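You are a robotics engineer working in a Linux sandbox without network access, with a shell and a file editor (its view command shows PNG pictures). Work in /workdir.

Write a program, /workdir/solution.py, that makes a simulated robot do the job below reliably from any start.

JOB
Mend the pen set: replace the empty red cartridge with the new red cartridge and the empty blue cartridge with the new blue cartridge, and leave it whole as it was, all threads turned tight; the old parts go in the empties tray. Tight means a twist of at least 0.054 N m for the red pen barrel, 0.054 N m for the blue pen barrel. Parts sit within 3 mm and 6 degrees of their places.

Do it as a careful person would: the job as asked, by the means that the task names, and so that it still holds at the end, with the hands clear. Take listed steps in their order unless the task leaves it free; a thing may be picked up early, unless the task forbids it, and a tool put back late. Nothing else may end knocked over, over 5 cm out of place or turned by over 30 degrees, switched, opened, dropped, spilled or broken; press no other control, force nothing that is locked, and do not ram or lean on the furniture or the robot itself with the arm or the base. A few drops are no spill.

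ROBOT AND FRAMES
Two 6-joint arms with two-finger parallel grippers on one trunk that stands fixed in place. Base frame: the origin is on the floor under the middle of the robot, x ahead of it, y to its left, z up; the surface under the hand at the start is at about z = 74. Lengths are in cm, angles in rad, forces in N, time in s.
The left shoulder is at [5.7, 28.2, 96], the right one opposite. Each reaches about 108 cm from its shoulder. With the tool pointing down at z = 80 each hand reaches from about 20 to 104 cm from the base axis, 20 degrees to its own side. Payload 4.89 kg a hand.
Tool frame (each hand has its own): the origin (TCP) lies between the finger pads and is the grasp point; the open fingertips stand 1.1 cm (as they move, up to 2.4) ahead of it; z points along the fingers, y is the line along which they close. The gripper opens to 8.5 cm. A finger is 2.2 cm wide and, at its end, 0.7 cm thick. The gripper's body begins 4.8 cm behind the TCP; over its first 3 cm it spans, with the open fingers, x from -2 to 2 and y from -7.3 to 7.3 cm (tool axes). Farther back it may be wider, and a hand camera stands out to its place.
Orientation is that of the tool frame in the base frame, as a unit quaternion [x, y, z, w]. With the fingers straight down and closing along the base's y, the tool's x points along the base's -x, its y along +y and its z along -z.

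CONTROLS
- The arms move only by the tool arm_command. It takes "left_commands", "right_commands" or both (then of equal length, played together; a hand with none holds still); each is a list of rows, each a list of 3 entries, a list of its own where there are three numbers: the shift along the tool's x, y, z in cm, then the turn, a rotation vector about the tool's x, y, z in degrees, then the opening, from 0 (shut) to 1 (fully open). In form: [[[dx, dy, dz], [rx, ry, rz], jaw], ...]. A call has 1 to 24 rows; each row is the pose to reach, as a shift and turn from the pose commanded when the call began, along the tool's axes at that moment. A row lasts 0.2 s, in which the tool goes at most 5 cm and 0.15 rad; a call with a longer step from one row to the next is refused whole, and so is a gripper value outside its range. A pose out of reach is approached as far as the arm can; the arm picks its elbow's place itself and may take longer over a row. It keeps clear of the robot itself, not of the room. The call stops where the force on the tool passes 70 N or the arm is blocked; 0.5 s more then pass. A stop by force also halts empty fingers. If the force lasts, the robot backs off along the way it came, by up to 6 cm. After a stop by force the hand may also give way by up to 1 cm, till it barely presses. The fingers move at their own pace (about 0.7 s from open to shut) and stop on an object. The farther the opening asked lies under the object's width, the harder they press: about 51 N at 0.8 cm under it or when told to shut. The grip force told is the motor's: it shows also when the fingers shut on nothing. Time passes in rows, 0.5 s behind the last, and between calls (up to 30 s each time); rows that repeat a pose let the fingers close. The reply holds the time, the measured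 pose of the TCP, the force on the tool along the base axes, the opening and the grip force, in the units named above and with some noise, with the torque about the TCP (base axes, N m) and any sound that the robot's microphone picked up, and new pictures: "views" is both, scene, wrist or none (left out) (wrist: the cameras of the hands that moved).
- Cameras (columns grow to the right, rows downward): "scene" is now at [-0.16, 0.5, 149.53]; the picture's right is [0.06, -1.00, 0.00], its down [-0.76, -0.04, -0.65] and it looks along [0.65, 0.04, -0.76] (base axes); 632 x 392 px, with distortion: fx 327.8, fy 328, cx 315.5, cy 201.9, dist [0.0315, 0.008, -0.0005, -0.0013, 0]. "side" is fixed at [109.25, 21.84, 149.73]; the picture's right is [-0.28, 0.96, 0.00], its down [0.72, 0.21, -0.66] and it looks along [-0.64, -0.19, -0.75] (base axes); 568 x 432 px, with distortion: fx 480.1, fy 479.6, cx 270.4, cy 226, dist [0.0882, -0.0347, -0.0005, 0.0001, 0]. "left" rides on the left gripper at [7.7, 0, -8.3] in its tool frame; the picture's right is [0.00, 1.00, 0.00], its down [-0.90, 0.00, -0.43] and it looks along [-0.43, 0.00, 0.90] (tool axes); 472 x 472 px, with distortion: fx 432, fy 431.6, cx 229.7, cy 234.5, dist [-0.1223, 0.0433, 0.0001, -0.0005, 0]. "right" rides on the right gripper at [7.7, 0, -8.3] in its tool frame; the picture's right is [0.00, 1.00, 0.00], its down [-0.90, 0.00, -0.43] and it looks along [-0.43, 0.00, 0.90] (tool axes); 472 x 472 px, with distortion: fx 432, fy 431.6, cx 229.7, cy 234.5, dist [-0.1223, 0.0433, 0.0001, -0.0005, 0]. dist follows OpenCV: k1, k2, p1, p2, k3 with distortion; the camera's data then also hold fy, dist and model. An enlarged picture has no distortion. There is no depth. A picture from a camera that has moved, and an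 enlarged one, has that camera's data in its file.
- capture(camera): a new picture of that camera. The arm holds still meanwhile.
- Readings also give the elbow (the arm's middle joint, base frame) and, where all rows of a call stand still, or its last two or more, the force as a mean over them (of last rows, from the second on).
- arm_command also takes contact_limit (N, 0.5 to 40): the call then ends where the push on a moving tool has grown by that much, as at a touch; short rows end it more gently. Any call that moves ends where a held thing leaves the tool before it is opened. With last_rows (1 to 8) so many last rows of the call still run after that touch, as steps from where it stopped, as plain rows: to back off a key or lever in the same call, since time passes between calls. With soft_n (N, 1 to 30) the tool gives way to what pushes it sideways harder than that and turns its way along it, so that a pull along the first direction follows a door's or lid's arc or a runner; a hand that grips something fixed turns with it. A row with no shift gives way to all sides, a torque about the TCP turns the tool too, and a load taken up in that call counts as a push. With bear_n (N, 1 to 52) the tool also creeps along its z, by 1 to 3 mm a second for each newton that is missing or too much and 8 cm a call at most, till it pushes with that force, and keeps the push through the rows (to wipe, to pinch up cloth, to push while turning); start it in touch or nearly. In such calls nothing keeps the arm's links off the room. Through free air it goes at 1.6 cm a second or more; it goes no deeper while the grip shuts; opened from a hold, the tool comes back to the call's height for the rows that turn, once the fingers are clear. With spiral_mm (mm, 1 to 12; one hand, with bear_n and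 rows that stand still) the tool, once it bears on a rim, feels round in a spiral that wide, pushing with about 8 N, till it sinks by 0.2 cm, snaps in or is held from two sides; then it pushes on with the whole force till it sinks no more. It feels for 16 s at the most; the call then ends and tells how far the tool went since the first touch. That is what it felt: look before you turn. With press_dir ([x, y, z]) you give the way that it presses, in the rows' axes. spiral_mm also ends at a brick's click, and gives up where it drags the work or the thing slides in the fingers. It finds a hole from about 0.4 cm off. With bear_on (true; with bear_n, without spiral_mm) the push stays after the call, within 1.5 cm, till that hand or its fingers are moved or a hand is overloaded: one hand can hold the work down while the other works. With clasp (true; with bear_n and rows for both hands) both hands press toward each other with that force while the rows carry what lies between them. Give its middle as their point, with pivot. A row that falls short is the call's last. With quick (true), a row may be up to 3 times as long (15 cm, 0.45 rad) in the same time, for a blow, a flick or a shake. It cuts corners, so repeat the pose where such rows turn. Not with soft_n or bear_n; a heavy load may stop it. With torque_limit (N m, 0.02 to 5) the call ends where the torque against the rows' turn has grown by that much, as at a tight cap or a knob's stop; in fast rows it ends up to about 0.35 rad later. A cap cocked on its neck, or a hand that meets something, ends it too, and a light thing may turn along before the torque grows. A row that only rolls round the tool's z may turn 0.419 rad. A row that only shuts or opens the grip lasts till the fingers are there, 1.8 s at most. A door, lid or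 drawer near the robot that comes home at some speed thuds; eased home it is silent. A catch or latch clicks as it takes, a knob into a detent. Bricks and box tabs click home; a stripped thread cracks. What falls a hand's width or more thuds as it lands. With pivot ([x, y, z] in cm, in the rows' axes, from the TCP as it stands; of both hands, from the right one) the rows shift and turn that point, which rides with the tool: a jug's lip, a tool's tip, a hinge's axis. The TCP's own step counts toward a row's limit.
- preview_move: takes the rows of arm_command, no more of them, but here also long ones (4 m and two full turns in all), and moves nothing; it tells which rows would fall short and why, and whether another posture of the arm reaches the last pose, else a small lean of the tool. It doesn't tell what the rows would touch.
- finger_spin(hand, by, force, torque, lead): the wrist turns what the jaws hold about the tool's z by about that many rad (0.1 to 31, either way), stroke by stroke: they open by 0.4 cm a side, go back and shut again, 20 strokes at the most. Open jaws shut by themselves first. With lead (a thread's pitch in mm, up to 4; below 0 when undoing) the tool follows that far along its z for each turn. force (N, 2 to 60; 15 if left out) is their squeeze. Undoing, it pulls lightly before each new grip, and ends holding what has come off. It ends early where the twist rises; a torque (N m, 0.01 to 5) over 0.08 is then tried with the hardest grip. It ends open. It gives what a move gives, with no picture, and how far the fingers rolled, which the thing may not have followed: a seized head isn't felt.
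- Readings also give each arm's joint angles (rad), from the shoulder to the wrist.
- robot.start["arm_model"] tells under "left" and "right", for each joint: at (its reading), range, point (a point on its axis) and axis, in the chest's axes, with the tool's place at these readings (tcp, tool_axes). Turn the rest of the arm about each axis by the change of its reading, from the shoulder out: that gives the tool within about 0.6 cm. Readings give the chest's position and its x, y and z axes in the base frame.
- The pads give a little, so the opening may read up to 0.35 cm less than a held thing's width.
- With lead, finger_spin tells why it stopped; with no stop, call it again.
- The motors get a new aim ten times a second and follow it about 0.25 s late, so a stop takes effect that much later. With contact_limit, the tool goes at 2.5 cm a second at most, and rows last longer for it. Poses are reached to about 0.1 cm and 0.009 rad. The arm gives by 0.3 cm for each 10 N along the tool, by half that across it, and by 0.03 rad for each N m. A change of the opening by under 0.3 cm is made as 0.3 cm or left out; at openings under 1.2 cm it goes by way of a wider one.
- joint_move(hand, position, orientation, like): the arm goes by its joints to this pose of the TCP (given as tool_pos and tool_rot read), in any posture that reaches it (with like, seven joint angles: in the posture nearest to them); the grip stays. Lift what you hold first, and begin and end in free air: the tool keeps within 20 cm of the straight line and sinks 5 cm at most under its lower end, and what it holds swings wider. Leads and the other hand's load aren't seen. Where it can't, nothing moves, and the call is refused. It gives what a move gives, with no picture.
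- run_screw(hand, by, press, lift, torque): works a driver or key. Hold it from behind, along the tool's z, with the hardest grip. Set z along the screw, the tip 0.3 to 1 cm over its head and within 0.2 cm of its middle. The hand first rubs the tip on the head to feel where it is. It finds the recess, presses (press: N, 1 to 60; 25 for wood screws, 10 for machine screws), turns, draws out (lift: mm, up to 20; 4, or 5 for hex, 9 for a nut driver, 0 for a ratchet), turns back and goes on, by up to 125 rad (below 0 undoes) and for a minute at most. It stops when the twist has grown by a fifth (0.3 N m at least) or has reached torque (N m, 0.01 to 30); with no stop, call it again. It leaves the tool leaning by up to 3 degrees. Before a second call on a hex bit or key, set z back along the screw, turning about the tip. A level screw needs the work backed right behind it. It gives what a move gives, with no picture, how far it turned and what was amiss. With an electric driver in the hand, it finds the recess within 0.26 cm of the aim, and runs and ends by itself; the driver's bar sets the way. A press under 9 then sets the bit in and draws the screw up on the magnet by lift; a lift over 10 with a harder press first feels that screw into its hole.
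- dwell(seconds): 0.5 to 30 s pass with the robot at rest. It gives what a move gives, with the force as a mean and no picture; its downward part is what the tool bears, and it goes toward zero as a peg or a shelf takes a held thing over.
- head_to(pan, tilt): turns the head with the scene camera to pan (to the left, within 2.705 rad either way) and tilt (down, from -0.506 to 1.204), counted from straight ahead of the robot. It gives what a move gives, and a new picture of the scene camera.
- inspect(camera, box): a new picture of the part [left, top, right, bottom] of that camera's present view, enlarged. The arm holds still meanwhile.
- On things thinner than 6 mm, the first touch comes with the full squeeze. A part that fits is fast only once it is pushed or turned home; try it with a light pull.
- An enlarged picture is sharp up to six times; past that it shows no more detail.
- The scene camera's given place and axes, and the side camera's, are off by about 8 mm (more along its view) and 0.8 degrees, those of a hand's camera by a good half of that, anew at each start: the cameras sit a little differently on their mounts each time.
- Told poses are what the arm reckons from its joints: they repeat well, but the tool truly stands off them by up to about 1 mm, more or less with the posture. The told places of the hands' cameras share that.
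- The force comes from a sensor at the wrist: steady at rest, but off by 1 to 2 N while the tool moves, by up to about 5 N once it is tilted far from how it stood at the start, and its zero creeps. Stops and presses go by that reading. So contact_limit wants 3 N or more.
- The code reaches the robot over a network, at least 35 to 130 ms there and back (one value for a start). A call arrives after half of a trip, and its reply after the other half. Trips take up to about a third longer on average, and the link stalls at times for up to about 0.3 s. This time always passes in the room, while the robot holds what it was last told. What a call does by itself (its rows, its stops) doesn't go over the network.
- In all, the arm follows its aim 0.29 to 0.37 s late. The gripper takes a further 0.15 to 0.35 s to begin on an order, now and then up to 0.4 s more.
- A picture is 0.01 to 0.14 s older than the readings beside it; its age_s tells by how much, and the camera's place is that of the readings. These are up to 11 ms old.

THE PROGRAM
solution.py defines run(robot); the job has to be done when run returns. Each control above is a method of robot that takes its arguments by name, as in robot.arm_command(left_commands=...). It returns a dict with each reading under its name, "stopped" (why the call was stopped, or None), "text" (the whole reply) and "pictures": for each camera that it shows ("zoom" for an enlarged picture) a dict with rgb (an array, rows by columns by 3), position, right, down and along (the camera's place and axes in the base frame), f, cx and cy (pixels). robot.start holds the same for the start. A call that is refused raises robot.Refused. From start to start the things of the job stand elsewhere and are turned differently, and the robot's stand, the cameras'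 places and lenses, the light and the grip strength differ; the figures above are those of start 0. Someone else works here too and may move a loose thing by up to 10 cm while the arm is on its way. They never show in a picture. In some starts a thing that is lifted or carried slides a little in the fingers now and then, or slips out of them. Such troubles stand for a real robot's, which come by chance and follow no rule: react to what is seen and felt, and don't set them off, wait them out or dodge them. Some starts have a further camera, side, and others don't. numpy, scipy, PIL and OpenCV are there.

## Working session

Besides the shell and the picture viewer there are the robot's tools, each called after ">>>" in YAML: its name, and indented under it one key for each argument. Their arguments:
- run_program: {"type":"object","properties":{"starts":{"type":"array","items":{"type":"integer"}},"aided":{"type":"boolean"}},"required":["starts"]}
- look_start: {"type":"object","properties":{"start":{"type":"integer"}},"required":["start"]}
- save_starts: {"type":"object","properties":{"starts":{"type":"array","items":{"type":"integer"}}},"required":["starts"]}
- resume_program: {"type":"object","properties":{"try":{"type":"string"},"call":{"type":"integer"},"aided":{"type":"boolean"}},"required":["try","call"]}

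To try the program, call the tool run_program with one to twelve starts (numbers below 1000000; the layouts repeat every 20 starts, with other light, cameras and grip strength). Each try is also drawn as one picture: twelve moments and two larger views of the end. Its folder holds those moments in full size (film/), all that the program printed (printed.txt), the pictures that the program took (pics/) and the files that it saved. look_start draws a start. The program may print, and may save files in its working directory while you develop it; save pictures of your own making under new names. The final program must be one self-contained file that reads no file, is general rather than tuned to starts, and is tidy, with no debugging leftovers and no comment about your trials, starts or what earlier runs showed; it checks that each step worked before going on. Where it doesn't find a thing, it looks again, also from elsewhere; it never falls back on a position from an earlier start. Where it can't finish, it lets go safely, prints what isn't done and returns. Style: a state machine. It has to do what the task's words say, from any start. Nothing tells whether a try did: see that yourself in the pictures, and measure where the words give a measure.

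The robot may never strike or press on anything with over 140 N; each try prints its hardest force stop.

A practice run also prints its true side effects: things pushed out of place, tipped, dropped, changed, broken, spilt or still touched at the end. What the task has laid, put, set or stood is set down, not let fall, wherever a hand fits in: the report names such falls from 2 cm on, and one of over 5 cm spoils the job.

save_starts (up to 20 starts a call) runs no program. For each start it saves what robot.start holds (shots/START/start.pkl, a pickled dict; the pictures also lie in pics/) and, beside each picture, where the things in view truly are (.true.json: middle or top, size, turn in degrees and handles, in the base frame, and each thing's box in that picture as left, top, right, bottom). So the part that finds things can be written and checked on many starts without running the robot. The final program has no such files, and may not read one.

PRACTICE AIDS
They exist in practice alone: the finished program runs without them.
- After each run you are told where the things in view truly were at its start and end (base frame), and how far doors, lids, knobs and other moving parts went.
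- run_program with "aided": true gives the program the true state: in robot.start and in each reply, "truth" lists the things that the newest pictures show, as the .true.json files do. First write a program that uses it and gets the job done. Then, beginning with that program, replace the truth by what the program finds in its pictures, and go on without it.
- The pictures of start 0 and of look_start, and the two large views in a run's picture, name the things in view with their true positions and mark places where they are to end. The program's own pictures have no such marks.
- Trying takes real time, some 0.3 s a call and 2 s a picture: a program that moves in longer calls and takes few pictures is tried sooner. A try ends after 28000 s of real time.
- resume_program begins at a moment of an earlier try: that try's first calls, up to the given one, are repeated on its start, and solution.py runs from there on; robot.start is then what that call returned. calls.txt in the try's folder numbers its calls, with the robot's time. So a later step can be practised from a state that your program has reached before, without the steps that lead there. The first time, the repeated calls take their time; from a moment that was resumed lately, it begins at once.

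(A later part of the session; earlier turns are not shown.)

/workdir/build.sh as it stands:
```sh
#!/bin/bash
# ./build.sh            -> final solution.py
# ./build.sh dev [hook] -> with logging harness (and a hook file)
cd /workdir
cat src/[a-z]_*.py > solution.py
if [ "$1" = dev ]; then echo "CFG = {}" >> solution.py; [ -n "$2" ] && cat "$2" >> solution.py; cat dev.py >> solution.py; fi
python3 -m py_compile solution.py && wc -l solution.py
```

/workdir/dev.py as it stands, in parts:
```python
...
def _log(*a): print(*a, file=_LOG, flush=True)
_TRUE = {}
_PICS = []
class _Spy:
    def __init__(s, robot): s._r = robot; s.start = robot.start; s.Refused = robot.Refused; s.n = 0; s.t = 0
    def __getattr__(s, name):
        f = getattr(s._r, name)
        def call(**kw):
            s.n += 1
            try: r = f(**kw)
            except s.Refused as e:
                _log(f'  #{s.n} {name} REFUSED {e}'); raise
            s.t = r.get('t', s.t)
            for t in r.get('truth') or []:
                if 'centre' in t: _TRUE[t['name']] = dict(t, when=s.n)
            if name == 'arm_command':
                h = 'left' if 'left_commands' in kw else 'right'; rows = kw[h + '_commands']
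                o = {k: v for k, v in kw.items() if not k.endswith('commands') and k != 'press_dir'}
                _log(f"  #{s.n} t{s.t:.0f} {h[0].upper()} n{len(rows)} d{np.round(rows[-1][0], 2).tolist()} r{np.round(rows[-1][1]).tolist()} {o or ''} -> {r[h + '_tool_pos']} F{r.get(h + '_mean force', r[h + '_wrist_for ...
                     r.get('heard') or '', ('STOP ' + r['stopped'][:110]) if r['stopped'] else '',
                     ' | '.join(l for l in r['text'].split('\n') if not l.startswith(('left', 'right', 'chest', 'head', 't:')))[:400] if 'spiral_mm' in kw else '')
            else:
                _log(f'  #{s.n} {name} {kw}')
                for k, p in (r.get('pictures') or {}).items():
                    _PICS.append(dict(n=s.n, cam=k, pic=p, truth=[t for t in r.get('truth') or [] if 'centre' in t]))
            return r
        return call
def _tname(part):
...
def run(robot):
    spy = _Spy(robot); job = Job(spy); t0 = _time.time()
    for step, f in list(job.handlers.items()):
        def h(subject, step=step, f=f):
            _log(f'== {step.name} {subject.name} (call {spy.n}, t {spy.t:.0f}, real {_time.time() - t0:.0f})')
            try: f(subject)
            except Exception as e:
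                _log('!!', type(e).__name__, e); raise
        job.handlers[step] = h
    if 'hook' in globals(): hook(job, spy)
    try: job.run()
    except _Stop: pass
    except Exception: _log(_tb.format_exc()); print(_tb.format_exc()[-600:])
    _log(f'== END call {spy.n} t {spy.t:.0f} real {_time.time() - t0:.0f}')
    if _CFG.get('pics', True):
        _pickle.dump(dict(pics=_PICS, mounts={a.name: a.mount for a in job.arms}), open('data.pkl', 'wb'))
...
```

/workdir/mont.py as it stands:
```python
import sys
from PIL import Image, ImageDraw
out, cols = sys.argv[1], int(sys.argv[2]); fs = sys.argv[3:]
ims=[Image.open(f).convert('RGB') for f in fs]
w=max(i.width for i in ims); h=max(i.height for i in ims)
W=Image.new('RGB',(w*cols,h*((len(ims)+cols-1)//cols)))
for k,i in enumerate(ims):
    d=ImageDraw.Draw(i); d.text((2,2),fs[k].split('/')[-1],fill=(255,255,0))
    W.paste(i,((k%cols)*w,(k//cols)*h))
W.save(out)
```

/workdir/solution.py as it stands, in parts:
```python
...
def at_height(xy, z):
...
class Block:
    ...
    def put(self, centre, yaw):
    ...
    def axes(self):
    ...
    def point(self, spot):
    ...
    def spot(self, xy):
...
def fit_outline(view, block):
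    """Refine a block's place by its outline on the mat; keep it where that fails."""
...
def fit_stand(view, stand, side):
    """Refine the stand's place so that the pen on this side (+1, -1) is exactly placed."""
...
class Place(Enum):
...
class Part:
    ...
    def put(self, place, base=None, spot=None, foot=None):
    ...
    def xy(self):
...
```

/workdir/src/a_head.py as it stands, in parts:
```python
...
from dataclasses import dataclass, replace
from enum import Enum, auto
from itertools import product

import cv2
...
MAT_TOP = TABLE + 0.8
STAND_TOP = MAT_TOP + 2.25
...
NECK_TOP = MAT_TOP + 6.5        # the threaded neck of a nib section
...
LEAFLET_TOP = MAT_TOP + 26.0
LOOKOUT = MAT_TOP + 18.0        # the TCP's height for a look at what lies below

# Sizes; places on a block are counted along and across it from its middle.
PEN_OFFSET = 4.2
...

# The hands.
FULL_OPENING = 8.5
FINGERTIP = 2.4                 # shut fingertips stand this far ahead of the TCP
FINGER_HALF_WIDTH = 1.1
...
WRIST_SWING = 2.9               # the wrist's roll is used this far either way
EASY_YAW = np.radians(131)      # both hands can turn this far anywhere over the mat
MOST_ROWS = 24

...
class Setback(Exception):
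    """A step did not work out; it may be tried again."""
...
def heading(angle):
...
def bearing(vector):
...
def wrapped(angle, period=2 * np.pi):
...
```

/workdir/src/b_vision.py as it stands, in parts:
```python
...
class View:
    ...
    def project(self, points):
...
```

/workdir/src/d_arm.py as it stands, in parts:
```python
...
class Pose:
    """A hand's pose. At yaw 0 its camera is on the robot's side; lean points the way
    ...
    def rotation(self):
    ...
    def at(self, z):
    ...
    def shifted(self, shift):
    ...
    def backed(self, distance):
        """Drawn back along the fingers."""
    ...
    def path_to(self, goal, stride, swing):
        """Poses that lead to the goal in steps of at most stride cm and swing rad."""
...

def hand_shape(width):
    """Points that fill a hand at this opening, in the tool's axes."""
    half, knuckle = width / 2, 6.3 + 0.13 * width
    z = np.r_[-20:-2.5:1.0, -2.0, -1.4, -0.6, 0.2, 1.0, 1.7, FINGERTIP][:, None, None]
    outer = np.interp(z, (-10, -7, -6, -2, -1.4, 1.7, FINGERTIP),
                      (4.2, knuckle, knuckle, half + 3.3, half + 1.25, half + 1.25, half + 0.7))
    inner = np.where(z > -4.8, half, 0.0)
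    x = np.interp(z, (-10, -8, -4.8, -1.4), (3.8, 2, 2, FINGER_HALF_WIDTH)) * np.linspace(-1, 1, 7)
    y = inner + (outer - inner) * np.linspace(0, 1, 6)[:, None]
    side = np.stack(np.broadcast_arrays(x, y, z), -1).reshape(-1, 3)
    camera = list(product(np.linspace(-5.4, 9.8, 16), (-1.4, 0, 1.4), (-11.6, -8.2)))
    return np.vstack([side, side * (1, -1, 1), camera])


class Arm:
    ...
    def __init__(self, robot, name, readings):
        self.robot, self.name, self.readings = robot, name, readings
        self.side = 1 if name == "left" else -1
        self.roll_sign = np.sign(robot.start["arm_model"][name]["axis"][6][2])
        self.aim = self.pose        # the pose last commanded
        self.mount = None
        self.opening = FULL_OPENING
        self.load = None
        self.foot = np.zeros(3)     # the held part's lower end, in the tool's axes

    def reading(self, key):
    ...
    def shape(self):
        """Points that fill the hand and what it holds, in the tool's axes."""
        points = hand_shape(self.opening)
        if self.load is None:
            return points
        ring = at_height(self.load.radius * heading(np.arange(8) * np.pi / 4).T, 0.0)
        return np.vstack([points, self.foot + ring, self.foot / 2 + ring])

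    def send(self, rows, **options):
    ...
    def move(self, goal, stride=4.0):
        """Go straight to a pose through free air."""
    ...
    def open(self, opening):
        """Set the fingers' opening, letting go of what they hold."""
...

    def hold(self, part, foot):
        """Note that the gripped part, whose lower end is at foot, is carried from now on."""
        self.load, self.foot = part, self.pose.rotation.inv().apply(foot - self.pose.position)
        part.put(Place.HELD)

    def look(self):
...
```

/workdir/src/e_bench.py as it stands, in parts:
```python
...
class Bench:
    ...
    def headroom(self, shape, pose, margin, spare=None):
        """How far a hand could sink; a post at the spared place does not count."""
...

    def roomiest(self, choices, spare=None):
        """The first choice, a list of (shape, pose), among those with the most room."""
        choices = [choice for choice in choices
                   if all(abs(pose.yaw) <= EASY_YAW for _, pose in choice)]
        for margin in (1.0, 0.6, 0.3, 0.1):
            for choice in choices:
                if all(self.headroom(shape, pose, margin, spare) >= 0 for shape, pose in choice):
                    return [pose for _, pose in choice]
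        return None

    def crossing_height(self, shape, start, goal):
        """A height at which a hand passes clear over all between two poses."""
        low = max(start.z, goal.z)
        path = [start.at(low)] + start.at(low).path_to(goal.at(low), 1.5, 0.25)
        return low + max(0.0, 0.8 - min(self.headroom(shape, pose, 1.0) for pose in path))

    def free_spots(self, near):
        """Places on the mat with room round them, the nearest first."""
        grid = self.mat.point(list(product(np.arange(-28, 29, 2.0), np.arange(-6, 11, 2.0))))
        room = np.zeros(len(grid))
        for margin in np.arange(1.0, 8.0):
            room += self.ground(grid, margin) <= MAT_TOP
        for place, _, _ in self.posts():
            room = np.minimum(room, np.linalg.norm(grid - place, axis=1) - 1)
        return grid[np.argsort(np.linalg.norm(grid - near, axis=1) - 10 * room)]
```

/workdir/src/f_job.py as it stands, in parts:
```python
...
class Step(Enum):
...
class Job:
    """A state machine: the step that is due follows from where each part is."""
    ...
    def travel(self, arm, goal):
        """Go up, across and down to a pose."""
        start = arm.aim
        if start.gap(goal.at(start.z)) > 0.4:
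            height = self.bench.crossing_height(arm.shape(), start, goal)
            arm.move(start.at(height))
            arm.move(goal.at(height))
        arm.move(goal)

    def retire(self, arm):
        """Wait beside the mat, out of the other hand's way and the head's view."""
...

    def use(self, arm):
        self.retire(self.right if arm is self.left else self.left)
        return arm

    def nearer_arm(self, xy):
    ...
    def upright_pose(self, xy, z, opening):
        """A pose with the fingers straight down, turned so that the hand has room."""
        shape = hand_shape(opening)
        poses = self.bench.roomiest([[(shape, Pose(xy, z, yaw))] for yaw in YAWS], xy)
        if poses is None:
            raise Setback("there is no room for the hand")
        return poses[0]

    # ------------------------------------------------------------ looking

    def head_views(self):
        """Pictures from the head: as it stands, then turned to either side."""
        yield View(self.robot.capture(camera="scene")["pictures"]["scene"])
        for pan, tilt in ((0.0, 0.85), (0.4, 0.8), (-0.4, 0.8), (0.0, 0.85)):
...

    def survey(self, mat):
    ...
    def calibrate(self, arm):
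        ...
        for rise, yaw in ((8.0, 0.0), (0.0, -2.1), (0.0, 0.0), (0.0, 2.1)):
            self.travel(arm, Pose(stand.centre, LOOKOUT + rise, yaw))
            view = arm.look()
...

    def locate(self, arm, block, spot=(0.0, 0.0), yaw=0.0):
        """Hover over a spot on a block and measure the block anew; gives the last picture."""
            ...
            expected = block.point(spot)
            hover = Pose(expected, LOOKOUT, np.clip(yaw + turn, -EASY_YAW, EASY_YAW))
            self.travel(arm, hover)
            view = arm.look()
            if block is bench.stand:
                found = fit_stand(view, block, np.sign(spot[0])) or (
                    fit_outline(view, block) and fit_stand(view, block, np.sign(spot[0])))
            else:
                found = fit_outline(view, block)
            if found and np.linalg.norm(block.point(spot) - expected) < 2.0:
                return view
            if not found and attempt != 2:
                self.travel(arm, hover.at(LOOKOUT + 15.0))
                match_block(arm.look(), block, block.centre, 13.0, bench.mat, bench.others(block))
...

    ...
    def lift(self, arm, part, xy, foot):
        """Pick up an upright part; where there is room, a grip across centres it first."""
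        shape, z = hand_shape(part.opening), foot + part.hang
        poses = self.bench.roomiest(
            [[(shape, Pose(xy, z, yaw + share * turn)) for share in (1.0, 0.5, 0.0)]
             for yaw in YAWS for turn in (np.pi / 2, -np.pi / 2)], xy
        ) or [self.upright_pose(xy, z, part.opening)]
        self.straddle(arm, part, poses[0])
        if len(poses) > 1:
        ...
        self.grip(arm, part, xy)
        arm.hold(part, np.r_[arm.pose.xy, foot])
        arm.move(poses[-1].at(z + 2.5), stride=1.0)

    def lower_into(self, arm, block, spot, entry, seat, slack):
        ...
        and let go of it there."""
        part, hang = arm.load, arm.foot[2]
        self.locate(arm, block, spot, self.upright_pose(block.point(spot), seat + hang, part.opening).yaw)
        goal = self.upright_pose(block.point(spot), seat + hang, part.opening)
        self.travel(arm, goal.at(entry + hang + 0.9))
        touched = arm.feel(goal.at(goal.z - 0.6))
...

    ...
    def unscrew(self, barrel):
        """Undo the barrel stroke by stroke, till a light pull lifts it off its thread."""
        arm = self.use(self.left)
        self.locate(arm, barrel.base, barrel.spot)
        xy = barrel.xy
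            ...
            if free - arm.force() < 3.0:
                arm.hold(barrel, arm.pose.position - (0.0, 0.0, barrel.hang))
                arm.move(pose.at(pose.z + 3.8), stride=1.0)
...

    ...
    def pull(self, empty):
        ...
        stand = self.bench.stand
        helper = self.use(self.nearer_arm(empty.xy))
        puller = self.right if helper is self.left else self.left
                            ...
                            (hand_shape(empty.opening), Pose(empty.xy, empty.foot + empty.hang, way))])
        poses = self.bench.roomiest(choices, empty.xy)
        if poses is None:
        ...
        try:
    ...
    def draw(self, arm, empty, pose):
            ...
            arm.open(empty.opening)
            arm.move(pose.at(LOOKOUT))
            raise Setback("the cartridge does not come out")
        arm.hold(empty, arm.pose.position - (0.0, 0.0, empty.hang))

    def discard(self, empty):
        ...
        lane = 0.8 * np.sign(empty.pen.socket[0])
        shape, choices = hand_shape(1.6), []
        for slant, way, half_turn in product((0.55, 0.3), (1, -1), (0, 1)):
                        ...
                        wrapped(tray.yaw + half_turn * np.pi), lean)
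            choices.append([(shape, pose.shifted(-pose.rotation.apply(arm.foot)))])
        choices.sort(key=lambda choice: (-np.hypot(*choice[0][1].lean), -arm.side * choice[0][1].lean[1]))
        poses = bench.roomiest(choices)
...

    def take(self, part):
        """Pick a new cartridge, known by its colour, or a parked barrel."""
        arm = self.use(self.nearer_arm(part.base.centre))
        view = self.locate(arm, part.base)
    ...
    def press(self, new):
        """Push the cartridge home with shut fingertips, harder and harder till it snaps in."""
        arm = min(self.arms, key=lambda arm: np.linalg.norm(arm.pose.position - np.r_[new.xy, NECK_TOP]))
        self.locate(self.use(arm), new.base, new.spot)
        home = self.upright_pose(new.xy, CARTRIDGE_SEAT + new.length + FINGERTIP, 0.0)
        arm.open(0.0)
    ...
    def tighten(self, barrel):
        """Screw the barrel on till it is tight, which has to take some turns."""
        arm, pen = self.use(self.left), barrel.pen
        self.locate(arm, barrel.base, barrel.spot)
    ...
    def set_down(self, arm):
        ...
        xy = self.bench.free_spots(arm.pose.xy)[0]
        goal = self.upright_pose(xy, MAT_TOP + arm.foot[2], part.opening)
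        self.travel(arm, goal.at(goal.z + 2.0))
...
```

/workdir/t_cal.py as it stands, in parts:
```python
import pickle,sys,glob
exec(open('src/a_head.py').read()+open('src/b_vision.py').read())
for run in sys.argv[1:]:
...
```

```bash
cd /workdir && python3 mont.py v/m.png 4 runs/017_start0/pics/1*_{right,left}.png runs/017_start0/pics/1*_zoom.png 2>&1 | tail -1; python3 - <<'E'
import pickle,numpy as np
d=pickle.load(open('runs/020_start18/data.pkl','rb'))
for p in d['pics'][-12:-8]:
    print(p['n'],p['cam'])
    for t in p['truth']:
        if 'blue' in t['name']: print('  ',t)
E
tail -30 runs/017_start0/printed.txt | cut -c1-300
```

```text
181 left
   {'name': 'blue nib section', 'centre': [66.3, -8.6, 79.3], 'size': [1.6, 1.5, 4.1], 'yaw': -64.0, 'tilt': 0, 'foot_top_z': [77.2, 81.3]}
   {'name': 'blue cartridge', 'centre': [66.8, -24.4, 77.1], 'size': [0.7, 0.7, 3.8], 'yaw': -92.0, 'tilt': 0, 'foot_top_z': [75.2, 79.0]}
   {'name': 'blue pen barrel', 'centre': [66.3, -8.6, 84.2], 'size': [1.6, 1.5, 7.2], 'yaw': -64.0, 'tilt': 0, 'foot_top_z': [80.6, 87.9]}
208 left
   {'name': 'blue nib section', 'centre': [66.3, -8.7, 79.3], 'size': [1.6, 1.5, 4.1], 'yaw': -64.0, 'tilt': 0, 'foot_top_z': [77.2, 81.3]}
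   {'name': 'blue cartridge', 'centre': [66.8, -24.4, 77.1], 'size': [0.7, 0.7, 3.8], 'yaw': -92.0, 'tilt': 0, 'foot_top_z': [75.2, 79.0]}
   {'name': 'blue pen barrel', 'centre': [66.3, -8.7, 84.2], 'size': [1.6, 1.5, 7.2], 'yaw': -64.0, 'tilt': 0, 'foot_top_z': [80.6, 87.9]}
236 left
   {'name': 'blue nib section', 'centre': [66.3, -8.7, 79.3], 'size': [1.6, 1.5, 4.1], 'yaw': -64.0, 'tilt': 0, 'foot_top_z': [77.2, 81.3]}
   {'name': 'blue cartridge', 'centre': [66.8, -24.4, 77.1], 'size': [0.7, 0.7, 3.8], 'yaw': -92.0, 'tilt': 0, 'foot_top_z': [75.2, 79.0]}
   {'name': 'blue pen barrel', 'centre': [70.6, 15.1, 92.0], 'size': [1.6, 1.5, 7.2], 'yaw': -176.0, 'tilt': 0, 'foot_top_z': [88.4, 95.6]}
244 right
   {'name': 'blue nib section', 'centre': [66.3, -8.7, 79.3], 'size': [1.6, 1.5, 4.1], 'yaw': -64.0, 'tilt': 0, 'foot_top_z': [77.2, 81.3]}
   {'name': 'blue cartridge', 'centre': [66.8, -24.4, 77.1], 'size': [0.7, 0.7, 3.8], 'yaw': -92.0, 'tilt': 0, 'foot_top_z': [75.2, 79.0]}
   {'name': 'blue pen barrel', 'centre': [70.6, 15.1, 79.2], 'size': [1.6, 1.5, 7.2], 'yaw': -176.0, 'tilt': 0, 'foot_top_z': [75.6, 82.9]}
   {'name': 'empty blue cartridge', 'centre': [66.3, -8.7, 82.0], 'size': [0.7, 0.7, 3.8], 'yaw': -64.0, 'tilt': 0, 'foot_top_z': [80.1, 83.9]}
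```

View /workdir/v/m.png

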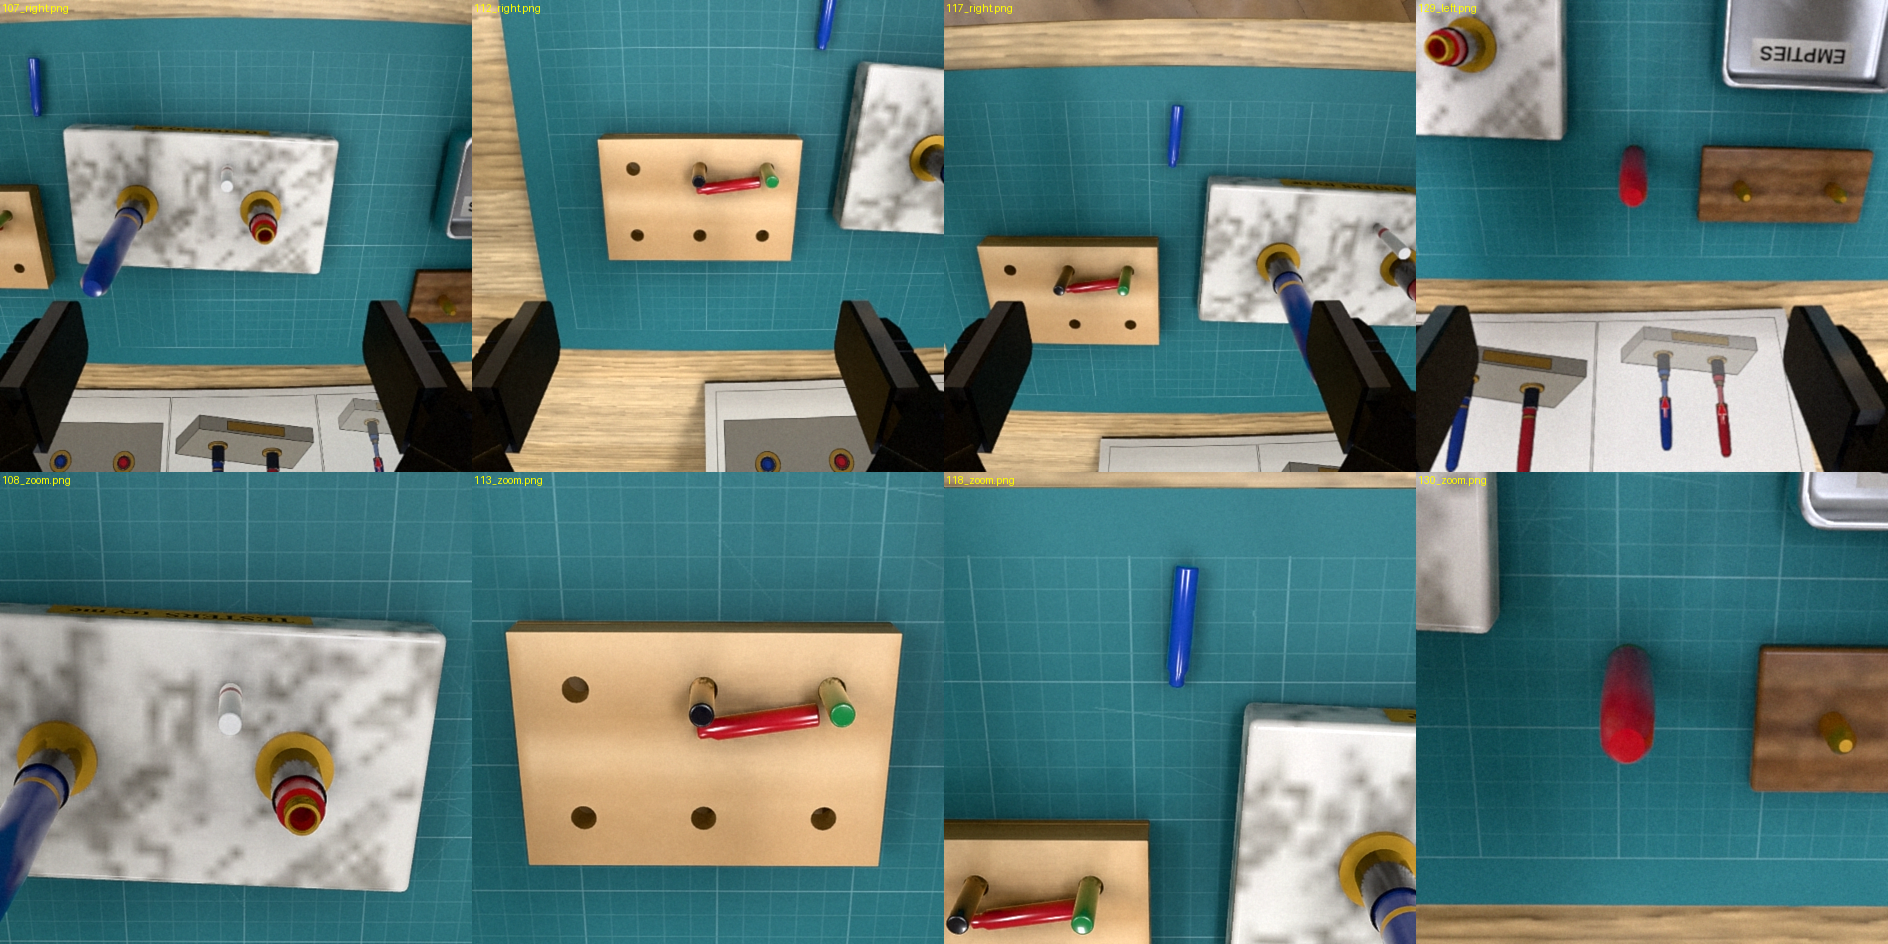

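```bash
cd /workdir && cat runs/017_start0/pics/117_right.json; echo; cat runs/017_start0/pics/118_zoom.json; echo; grep -n "inspect" runs/017_start0/calls.txt | cut -c1-200; ls runs/017_start0
```

```text
{"position": [47.3, -5.97, 100.29], "right": [0.0038, 1.0, 0.0029], "down": [0.9041, -0.0047, 0.4274], "along": [0.4274, 0.001, -0.9041], "f": 432.0, "cx": 229.7, "cy": 234.5, "fy": 431.6, "dist": [-0.1223, 0.0433, 0.0001, -0.0005, 0], "model": "radial", "age_s": 0.025}
{"position": [47.29, -5.97, 100.29], "right": [0.0038, 1.0, 0.003], "down": [0.904, -0.0047, 0.4274], "along": [0.4274, 0.001, -0.904], "f": 825.4, "cx": 235.1, "cy": 344.3, "age_s": 0.042}
6:6 45.9 s inspect
9:9 85.2 s inspect
12:12 125.3 s inspect
17:17 142.2 s inspect
18:18 142.2 s inspect
36:36 177.9 s inspect
37:37 178.0 s inspect
53:53 198.3 s inspect
55:55 200.1 s inspect
56:56 200.2 s inspect
87:87 248.3 s inspect
92:92 252.7 s inspect
97:97 256.4 s inspect
108:108 274.4 s inspect
calls.txt
data.pkl
film
film.png
pics
printed.txt
solution.py
```

```bash
cd /workdir && cp -r src src_bak1 && python3 - <<'E'
import re
def sub(path, old, new, count=1):
    s=open(path).read()
    assert s.count(old)>=1, (path, old)
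    if count==1: assert s.count(old)==1, (path, old, s.count(old))
    open(path,'w').write(s.replace(old,new))

A='src/a_head.py'
sub(A,'from enum import Enum, auto\n','from enum import Enum, auto\nfrom functools import lru_cache\n')
sub(A,'''LOOKOUT = MAT_TOP + 18.0        # the TCP's height for a look at what lies below
''','''LOOKOUT = MAT_TOP + 18.0        # the TCP's height for a look at what lies below
HIGHEST_CARRY = MAT_TOP + 19.0  # the TCP's height as it takes a barrel over a pen
''')
sub(A,'''# The hands.
''','''# The arms and hands.
ARM_LENGTH = 81.7               # upper arm and forearm together
ARM_OFFSET = 13.3               # the wrist stands this far beside their plane
WRIST_LINK = 10.0
HAND_LENGTH = 24.2              # from the wrist to the TCP
MOST_STRETCH = 0.99
''')
sub(A,'''EASY_YAW = np.radians(131)      # both hands can turn this far anywhere over the mat
''','')

D='src/d_arm.py'
sub(D,'''def hand_shape(width):
    """Points that fill a hand at this opening, in the tool's axes."""
    half, knuckle = width / 2, 6.3 + 0.13 * width
    z = np.r_[-20:-2.5:1.0, -2.0, -1.4, -0.6, 0.2, 1.0, 1.7, FINGERTIP][:, None, None]
    outer = np.interp(z, (-10, -7, -6, -2, -1.4, 1.7, FINGERTIP),
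                      (4.2, knuckle, knuckle, half + 3.3, half + 1.25, half + 1.25, half + 0.7))
    inner = np.where(z > -4.8, half, 0.0)
    x = np.interp(z, (-10, -8, -4.8, -1.4), (3.8, 2, 2, FINGER_HALF_WIDTH)) * np.linspace(-1, 1, 7)
''','''def tipped(xy, z, yaw, tip):
    """A pose that is tipped about the fingers' closing line, the camera rising."""
    return Pose(xy, z, yaw, tip * heading(yaw))


@lru_cache
def hand_shape(width):
    """Points that fill a hand at this opening, in the tool's axes."""
    half, knuckle = width / 2, 6.3 + 0.13 * width
    z = np.r_[-30:-12:2.0, -12:-2.5:1.0, -2.0, -1.4, -0.6, 0.2, 1.0, 1.7, FINGERTIP][:, None, None]
    outer = np.interp(z, (-20, -16, -10, -7, -6, -2, -1.4, 1.7, FINGERTIP),
                      (5.5, 4.2, 4.2, knuckle, knuckle, half + 3.3, half + 1.25, half + 1.25, half + 0.7))
    inner = np.where(z > -4.8, half, 0.0)
    x = np.linspace(-1, 1, 7) * np.interp(z, (-20, -16, -10, -8, -4.8, -1.4),
                                          (5.5, 3.8, 3.8, 2.0, 2.0, FINGER_HALF_WIDTH))
''')
sub(D,'''        self.roll_sign = np.sign(robot.start["arm_model"][name]["axis"][6][2])
''','''        model = robot.start["arm_model"][name]
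        self.root = readings["chest position"] + np.dot(model["point"][0], readings["chest axes"])
        self.roll_sign = np.sign(model["axis"][6][2])
''')
sub(D,'''        self.foot = np.zeros(3)     # the held part's lower end, in the tool's axes
''','''        self.ends = None            # the held part's foot and top, in the tool's axes
''')
sub(D,'''        ring = at_height(self.load.radius * heading(np.arange(8) * np.pi / 4).T, 0.0)
        return np.vstack([points, self.foot + ring, self.foot / 2 + ring])
''','''        spokes = self.load.radius * np.vstack([np.eye(3), -np.eye(3)])
        return np.vstack([points, *(spokes + point for point in np.linspace(*self.ends, 6))])

    def posture(self, pose):
        """The share of its length that the arm needs for a pose, and the wrist's roll there."""
        up = pose.rotation.apply([0.0, 0.0, -1.0])
        wrist = pose.position + HAND_LENGTH * up - self.root
        swing = bearing(wrist) + self.side * np.arcsin(ARM_OFFSET / np.hypot(*wrist[:2]))
        plane = np.array([np.r_[heading(swing), 0.0], [0.0, 0.0, 1.0]])
        link = heading(bearing(plane @ up) - np.pi / 2) @ plane
        roll = bearing(-pose.rotation.inv().apply(link))
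        return (np.linalg.norm(plane @ (wrist - WRIST_LINK * link)) / ARM_LENGTH,
                pose.yaw - swing + wrapped(roll - pose.yaw + swing))

    def stretch(self, xy):
        return self.posture(Pose(xy, HIGHEST_CARRY))[0]

    def reaches(self, pose, limit=MOST_STRETCH):
        """Whether the hand can take this pose and rise from it."""
        stretch, roll = self.posture(pose.at(HIGHEST_CARRY))
        return stretch < limit and abs(roll) < WRIST_SWING

    def lookout(self, xy, yaw, rise=0.0):
        """A pose that points the hand at a place, leaning toward the shoulder if it is far."""
        for angle in np.arange(0.0, 0.7, 0.1):
            lean = angle * heading(bearing(self.root[:2] - xy))
            pose = Pose(xy, STAND_TOP, yaw, lean).backed(LOOKOUT - STAND_TOP + rise)
            if self.posture(pose)[0] < 0.96:
                break
        return pose
''')
sub(D,'''    def hold(self, part, foot):
        """Note that the gripped part, whose lower end is at foot, is carried from now on."""
        self.load, self.foot = part, self.pose.rotation.inv().apply(foot - self.pose.position)
        part.put(Place.HELD)
''','''    def hold(self, part, ends=None):
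        """Note that the gripped part is carried from now on: upright, or with its ends there."""
        self.load = part
        if ends is None:
            self.ends = np.outer([part.hang, part.hang - part.length], [0.0, 0.0, 1.0])
        else:
            self.ends = self.pose.rotation.inv().apply(ends - self.pose.position)
        part.put(Place.HELD)
''')

B='src/e_bench.py'
s=open(B).read()
a=s.index('    def roomiest'); b=s.index('    def free_spots')
s=s[:a]+'''    def roomiest(self, choices, spare=None):
        """The poses of the first choice, a list of (arm, opening, pose), that is within
        reach and has about as much room as any; None if none has room."""
        for limit in (MOST_STRETCH, 1.03):
            reached = [choice for choice in choices
                       if all(arm.reaches(pose, limit) for arm, _, pose in choice)]
            for margin, choice in product((1.0, 0.6, 0.3, 0.1), reached):
                if all(self.headroom(hand_shape(opening), pose, margin, spare) >= 0
                       for _, opening, pose in choice):
                    return [pose for _, _, pose in choice]
        return None

    def crossing_height(self, shape, start, goal):
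        """The height to which both ends of a straight way must be raised for it to be clear."""
        path = [start] + start.path_to(goal, 1.5, 0.2)
        needed = [pose.z + 0.8 - self.headroom(shape, pose, 1.0) for pose in path]
        height = min(start.z, goal.z)
        while np.any(np.linspace(max(start.z, height), max(goal.z, height), len(path)) < needed):
            height += 0.25
        return height

'''+s[b:]
open(B,'w').write(s)

J='src/f_job.py'
sub(J,'''            arm.move(start.at(height))
            arm.move(goal.at(height))
''','''            arm.move(start.at(max(start.z, height)))
            arm.move(goal.at(max(goal.z, height)))
''')
s=open(J).read()
a=s.index('    def use(self'); b=s.index('    # ------------------------------------------------------------ looking')
s=s[:a]+'''    def other(self, arm):
        return self.right if arm is self.left else self.left

    def use(self, arm):
        self.retire(self.other(arm))
        return arm

    def best_arm(self, here, *later):
        """An arm that reaches here and, with the most ease, the later places too."""
        return min(self.arms, key=lambda arm: (max(arm.stretch(here), MOST_STRETCH),
                                               max(map(arm.stretch, (here, *later)))))

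    def destination(self, part):
        """Where a part is to be carried next."""
        if part is part.pen.empty:
            return self.bench.tray.centre
        if part is part.pen.barrel and part.pen.new.place is not Place.SEATED:
            return self.bench.rest.centre
        return self.bench.stand.point(part.pen.socket)

    def upright_pose(self, arm, xy, z, opening):
        """A pose with the fingers straight down, turned so that the hand has room."""
        poses = self.bench.roomiest([[(arm, opening, Pose(xy, z, yaw))] for yaw in YAWS], xy)
        if poses is None:
            raise Setback("there is no room for the hand")
        return poses[0]

'''+s[b:]
open(J,'w').write(s)
sub(J,'self.travel(arm, Pose(stand.centre, LOOKOUT + rise, yaw))','self.travel(arm, arm.lookout(stand.centre, yaw, rise))')
sub(J,'''            hover = Pose(expected, LOOKOUT, np.clip(yaw + turn, -EASY_YAW, EASY_YAW))
            self.travel(arm, hover)
            view = arm.look()
            if block is bench.stand:
                found = fit_stand(view, block, np.sign(spot[0])) or (
                    fit_outline(view, block) and fit_stand(view, block, np.sign(spot[0])))
            else:
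                found = fit_outline(view, block)
''','''            self.travel(arm, arm.lookout(expected, np.clip(yaw + turn, YAWS.min(), YAWS.max())))
            view = arm.look()
            found = fit_stand(view, block, spot) if block is bench.stand else fit_outline(view, block)
''')
sub(J,'self.travel(arm, hover.at(LOOKOUT + 15.0))','self.travel(arm, arm.lookout(expected, arm.aim.yaw, 15.0))')
sub(J,'''        shape, z = hand_shape(part.opening), foot + part.hang
        poses = self.bench.roomiest(
            [[(shape, Pose(xy, z, yaw + share * turn)) for share in (1.0, 0.5, 0.0)]
             for yaw in YAWS for turn in (np.pi / 2, -np.pi / 2)], xy
        ) or [self.upright_pose(xy, z, part.opening)]
''','''        z = foot + part.hang
        poses = self.bench.roomiest(
            [[(arm, part.opening, Pose(xy, z, yaw + share * turn)) for share in (1.0, 0.5, 0.0)]
             for yaw in YAWS for turn in (np.pi / 2, -np.pi / 2)], xy
        ) or [self.upright_pose(arm, xy, z, part.opening)]
''')
sub(J,'arm.hold(part, np.r_[arm.pose.xy, foot])','arm.hold(part)')
sub(J,'''        part, hang = arm.load, arm.foot[2]
        self.locate(arm, block, spot, self.upright_pose(block.point(spot), seat + hang, part.opening).yaw)
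        goal = self.upright_pose(block.point(spot), seat + hang, part.opening)
''','''        part, hang = arm.load, arm.load.hang
        goal = self.upright_pose(arm, block.point(spot), seat + hang, part.opening)
        self.locate(arm, block, spot, goal.yaw)
        goal = self.upright_pose(arm, block.point(spot), seat + hang, part.opening)
''')
sub(J,'''        arm = self.use(self.left)
        self.locate(arm, barrel.base, barrel.spot)''','''        arm = self.use(self.best_arm(barrel.xy, self.bench.rest.centre))
        self.locate(arm, barrel.base, barrel.spot)''')
sub(J,'arm.hold(barrel, arm.pose.position - (0.0, 0.0, barrel.hang))','arm.hold(barrel)')
sub(J,'arm.hold(empty, arm.pose.position - (0.0, 0.0, empty.hang))','arm.hold(empty)')
s=open(J).read()
a=s.index('        helper = self.use(self.nearer_arm(empty.xy))'); b=s.index('        poses = self.bench.roomiest(choices, empty.xy)')
s=s[:a]+'''        puller = self.right if empty.xy[1] > stand.centre[1] else self.left
        if puller.stretch(empty.xy) > MOST_STRETCH:
            puller = self.best_arm(empty.xy)
        helper = self.use(self.other(puller))
        self.locate(helper, stand, empty.spot)
        outward, choices = np.clip(abs(bearing(empty.xy - stand.centre)), 1.4, 2.0), []
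        for way in helper.side * np.array(sorted(np.arange(0.8, 2.4, 0.08),
                                                 key=lambda way: abs(way - outward))):
            tip = Pose(empty.xy + 2.8 * heading(way), STAND_TOP + 0.8,
                       wrapped(way - np.pi / 2, np.pi), 0.7 * heading(way))
            choices.append([(helper, 0.0, tip.backed(FINGERTIP)),
                            (puller, empty.opening, Pose(empty.xy, empty.foot + empty.hang, way))])
'''+s[b:]
open(J,'w').write(s)
sub(J,'            arm.move(pose.at(LOOKOUT))\n','            arm.move(pose.at(pose.z + 6.0))\n')
sub(J,'shape, choices = hand_shape(1.6), []','choices = []')
sub(J,'choices.append([(shape, pose.shifted(-pose.rotation.apply(arm.foot)))])','choices.append([(arm, 1.6, pose.shifted(-pose.rotation.apply(arm.ends[0])))])')
sub(J,'choices.sort(key=lambda choice: (-np.hypot(*choice[0][1].lean), -arm.side * choice[0][1].lean[1]))','choices.sort(key=lambda choice: (-round(np.hypot(*choice[0][2].lean), 2), arm.posture(choice[0][2])[0]))')
sub(J,'arm = self.use(self.nearer_arm(part.base.centre))','arm = self.use(self.best_arm(part.base.centre, self.destination(part)))')
sub(J,'''        arm = min(self.arms, key=lambda arm: np.linalg.norm(arm.pose.position - np.r_[new.xy, NECK_TOP]))
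        self.locate(self.use(arm), new.base, new.spot)
        home = self.upright_pose(new.xy,''','''        arm = self.use(self.best_arm(new.xy))
        self.locate(arm, new.base, new.spot)
        home = self.upright_pose(arm, new.xy,''')
sub(J,'arm, pen = self.use(self.left), barrel.pen','arm, pen = self.use(self.best_arm(barrel.xy)), barrel.pen')
sub(J,'self.upright_pose(xy, MAT_TOP + arm.foot[2], part.opening)','self.upright_pose(arm, xy, MAT_TOP + part.hang, part.opening)')
E
./build.sh && cat > t_post.py <<'E'
import pickle,re,numpy as np
from solution import *
class R: pass
r=R(); r.start=pickle.load(open('shots/9/start.pkl','rb'))
job=Job(r)
for a in job.arms:
    print(a.root,a.posture(a.pose),a.twist)
print(job.left.posture(Pose(np.array([79.77,5.72]),95.5,-np.pi/4,0.7*heading(np.pi/4))))
for yaw in (-2.5,-1,0,1,2.5):
    print(yaw,[np.round(job.left.posture(tipped(np.array([65,10.]),78,yaw,t)),2) for t in (-.8,0,.8)])
E
python3 t_post.py
```

```text
1221 solution.py
[ 6.0268 41.9976 95.99  ] (np.float64(0.7066877119313016), np.float64(0.22897411583274138)) 0.227
[  5.9932 -42.0024  95.99  ] (np.float64(0.7089626339896528), np.float64(0.0055413744624365985)) 0.007
(np.float64(0.9999821518081189), np.float64(-0.7790259799627159))
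-2.5 [array([ 0.82, -2.56]), array([ 0.69, -2.2 ]), array([ 0.63, -2.11])]
-1 [array([ 0.52, -0.74]), array([ 0.69, -0.7 ]), array([ 0.91, -0.41])]
0 [array([0.54, 0.29]), array([0.69, 0.3 ]), array([0.92, 0.17])]
1 [array([0.69, 1.55]), array([0.69, 1.3 ]), array([0.74, 0.89])]
2.5 [array([0.93, 2.95]), array([0.69, 2.8 ]), array([0.51, 2.81])]
```

```bash
cd /workdir && python3 - <<'E'
s=open('dev.py').read()
s=s.replace('''        def call(**kw):
            s.n += 1
''','''        def call(**kw):
            if name == 'arm_command' and s.drop is not None:
                h = 'left' if 'left_commands' in kw else 'right'
                arm = getattr(s.job, h)
                if arm.load is not None and s.drop(arm.load) is not None and 'contact_limit' not in kw:
                    rows = kw[h + '_commands']
                    P = np.array([[0, 0, 0]] + [r[0] for r in rows]); cum = s.carried + np.cumsum(np.linalg.norm(np.diff(P, axis=0), axis=1))
                    s.carried = cum[-1]
                    if cum[-1] > s.drop(arm.load):
                        k = int(np.argmax(cum > s.drop(arm.load))); s.dropped(arm.load); s.carried = 0.0
                        rows = (rows + rows[-1:] * 2)[:min(k + 3, 24)]
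                        _log(f'   DROP {arm.load.name} at row {k}')
                        plain(**{h + '_commands': [[r[0], r[1], r[2] if i < k else 0.35] for i, r in enumerate(rows)]})
                        r = plain(**{h + '_commands': [[[0, 0, 0], [0, 0, 0], 0.0]] * 2})
                        return dict(r, stopped='the held thing left the tool')
                elif all(a.load is None for a in s.job.arms): s.carried = 0.0
            return plain(**kw)
        def plain(**kw):
            s.n += 1
''')
s=s.replace("s.n = 0; s.t = 0\n","s.n = 0; s.t = 0; s.drop = None; s.carried = 0.0; s.job = None\n")
s=s.replace("job = Job(spy); t0","job = spy.job = Job(spy); t0")
s=s.replace("_PICS.append(dict(n=s.n, cam=k, pic=p,","_PICS.append(dict(n=s.n, cam=k, pic=p, tag=_TAG[0], state=_state(s.job),")
s=s.replace("_PICS = []\n","""_PICS = []
_TAG = [None]
def _state(job):
    b = job.bench
    return dict(blocks={k.name: (k.centre, k.yaw) for k in (b.mat,) + b.blocks},
                parts={p.name: (p.place.name, p.base and p.base.name, p.spot, p.foot, p.last_seen) for p in b.parts})
""")
open('dev.py','w').write(s)
E
cat > h_drops.py <<'E'
def hook(job, spy):
    rng = np.random.default_rng(int(1000 * abs(spy.start['right_tool_pos'][0]) + 77 * abs(spy.start['left_tool_pos'][1])))
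    plan = {}
    spy.drop = lambda part: plan.get(part.name)
    spy.dropped = lambda part: plan.pop(part.name)
    def look(part):
        arm = job.use(job.best_arm(part.last_seen)); arm.open(FULL_OPENING)
        _TAG[0] = part.name
        for yaw in (-2.1, -0.7, 0.7, 2.1):
            job.travel(arm, arm.lookout(part.last_seen - 3 * heading(yaw), yaw))
            v = arm.look()
            t = _TRUE.get(_tname(part))
            if t and abs(yaw) < 3:
                c = v.project(np.array(t['centre']) + rng.normal(0, 0.15, 3)); h = 432 * (part.length / 2 + 1.2) / np.linalg.norm(v.position - t['centre'])
                box = np.clip(np.r_[c - h, c + h], 0, 471).astype(int).tolist()
                try: spy.inspect(camera=arm.name, box=box)
                except spy.Refused: pass
        _log('   TRUE', part.name, _TRUE.get(_tname(part)), 'last_seen', part.last_seen)
        _TAG[0] = None
    def go(part, most, *steps):
        plan[part.name] = rng.uniform(3.5, most)
        try:
            for step in steps: job.handlers[step](part)
            _log('   NO DROP')
        except Slipped:
            look(part)
        except Setback:
            pass
    def script():
        red, blue = job.bench.pens
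        job.handlers[Step.SURVEY](job.bench.mat)
        for arm in job.arms: job.handlers[Step.CALIBRATE](arm)
        go(red.new, 34, Step.TAKE, Step.INSERT)
        go(blue.new, 28, Step.TAKE, Step.INSERT)
        go(red.barrel, 28, Step.UNSCREW, Step.PARK)
        go(blue.barrel, 32, Step.UNSCREW, Step.PARK)
        go(red.empty, 16, Step.PULL, Step.DISCARD)
        go(blue.empty, 26, Step.PULL, Step.DISCARD)
    job.run = script
E
./build.sh dev h_drops.py
```

```text
1348 solution.py
```

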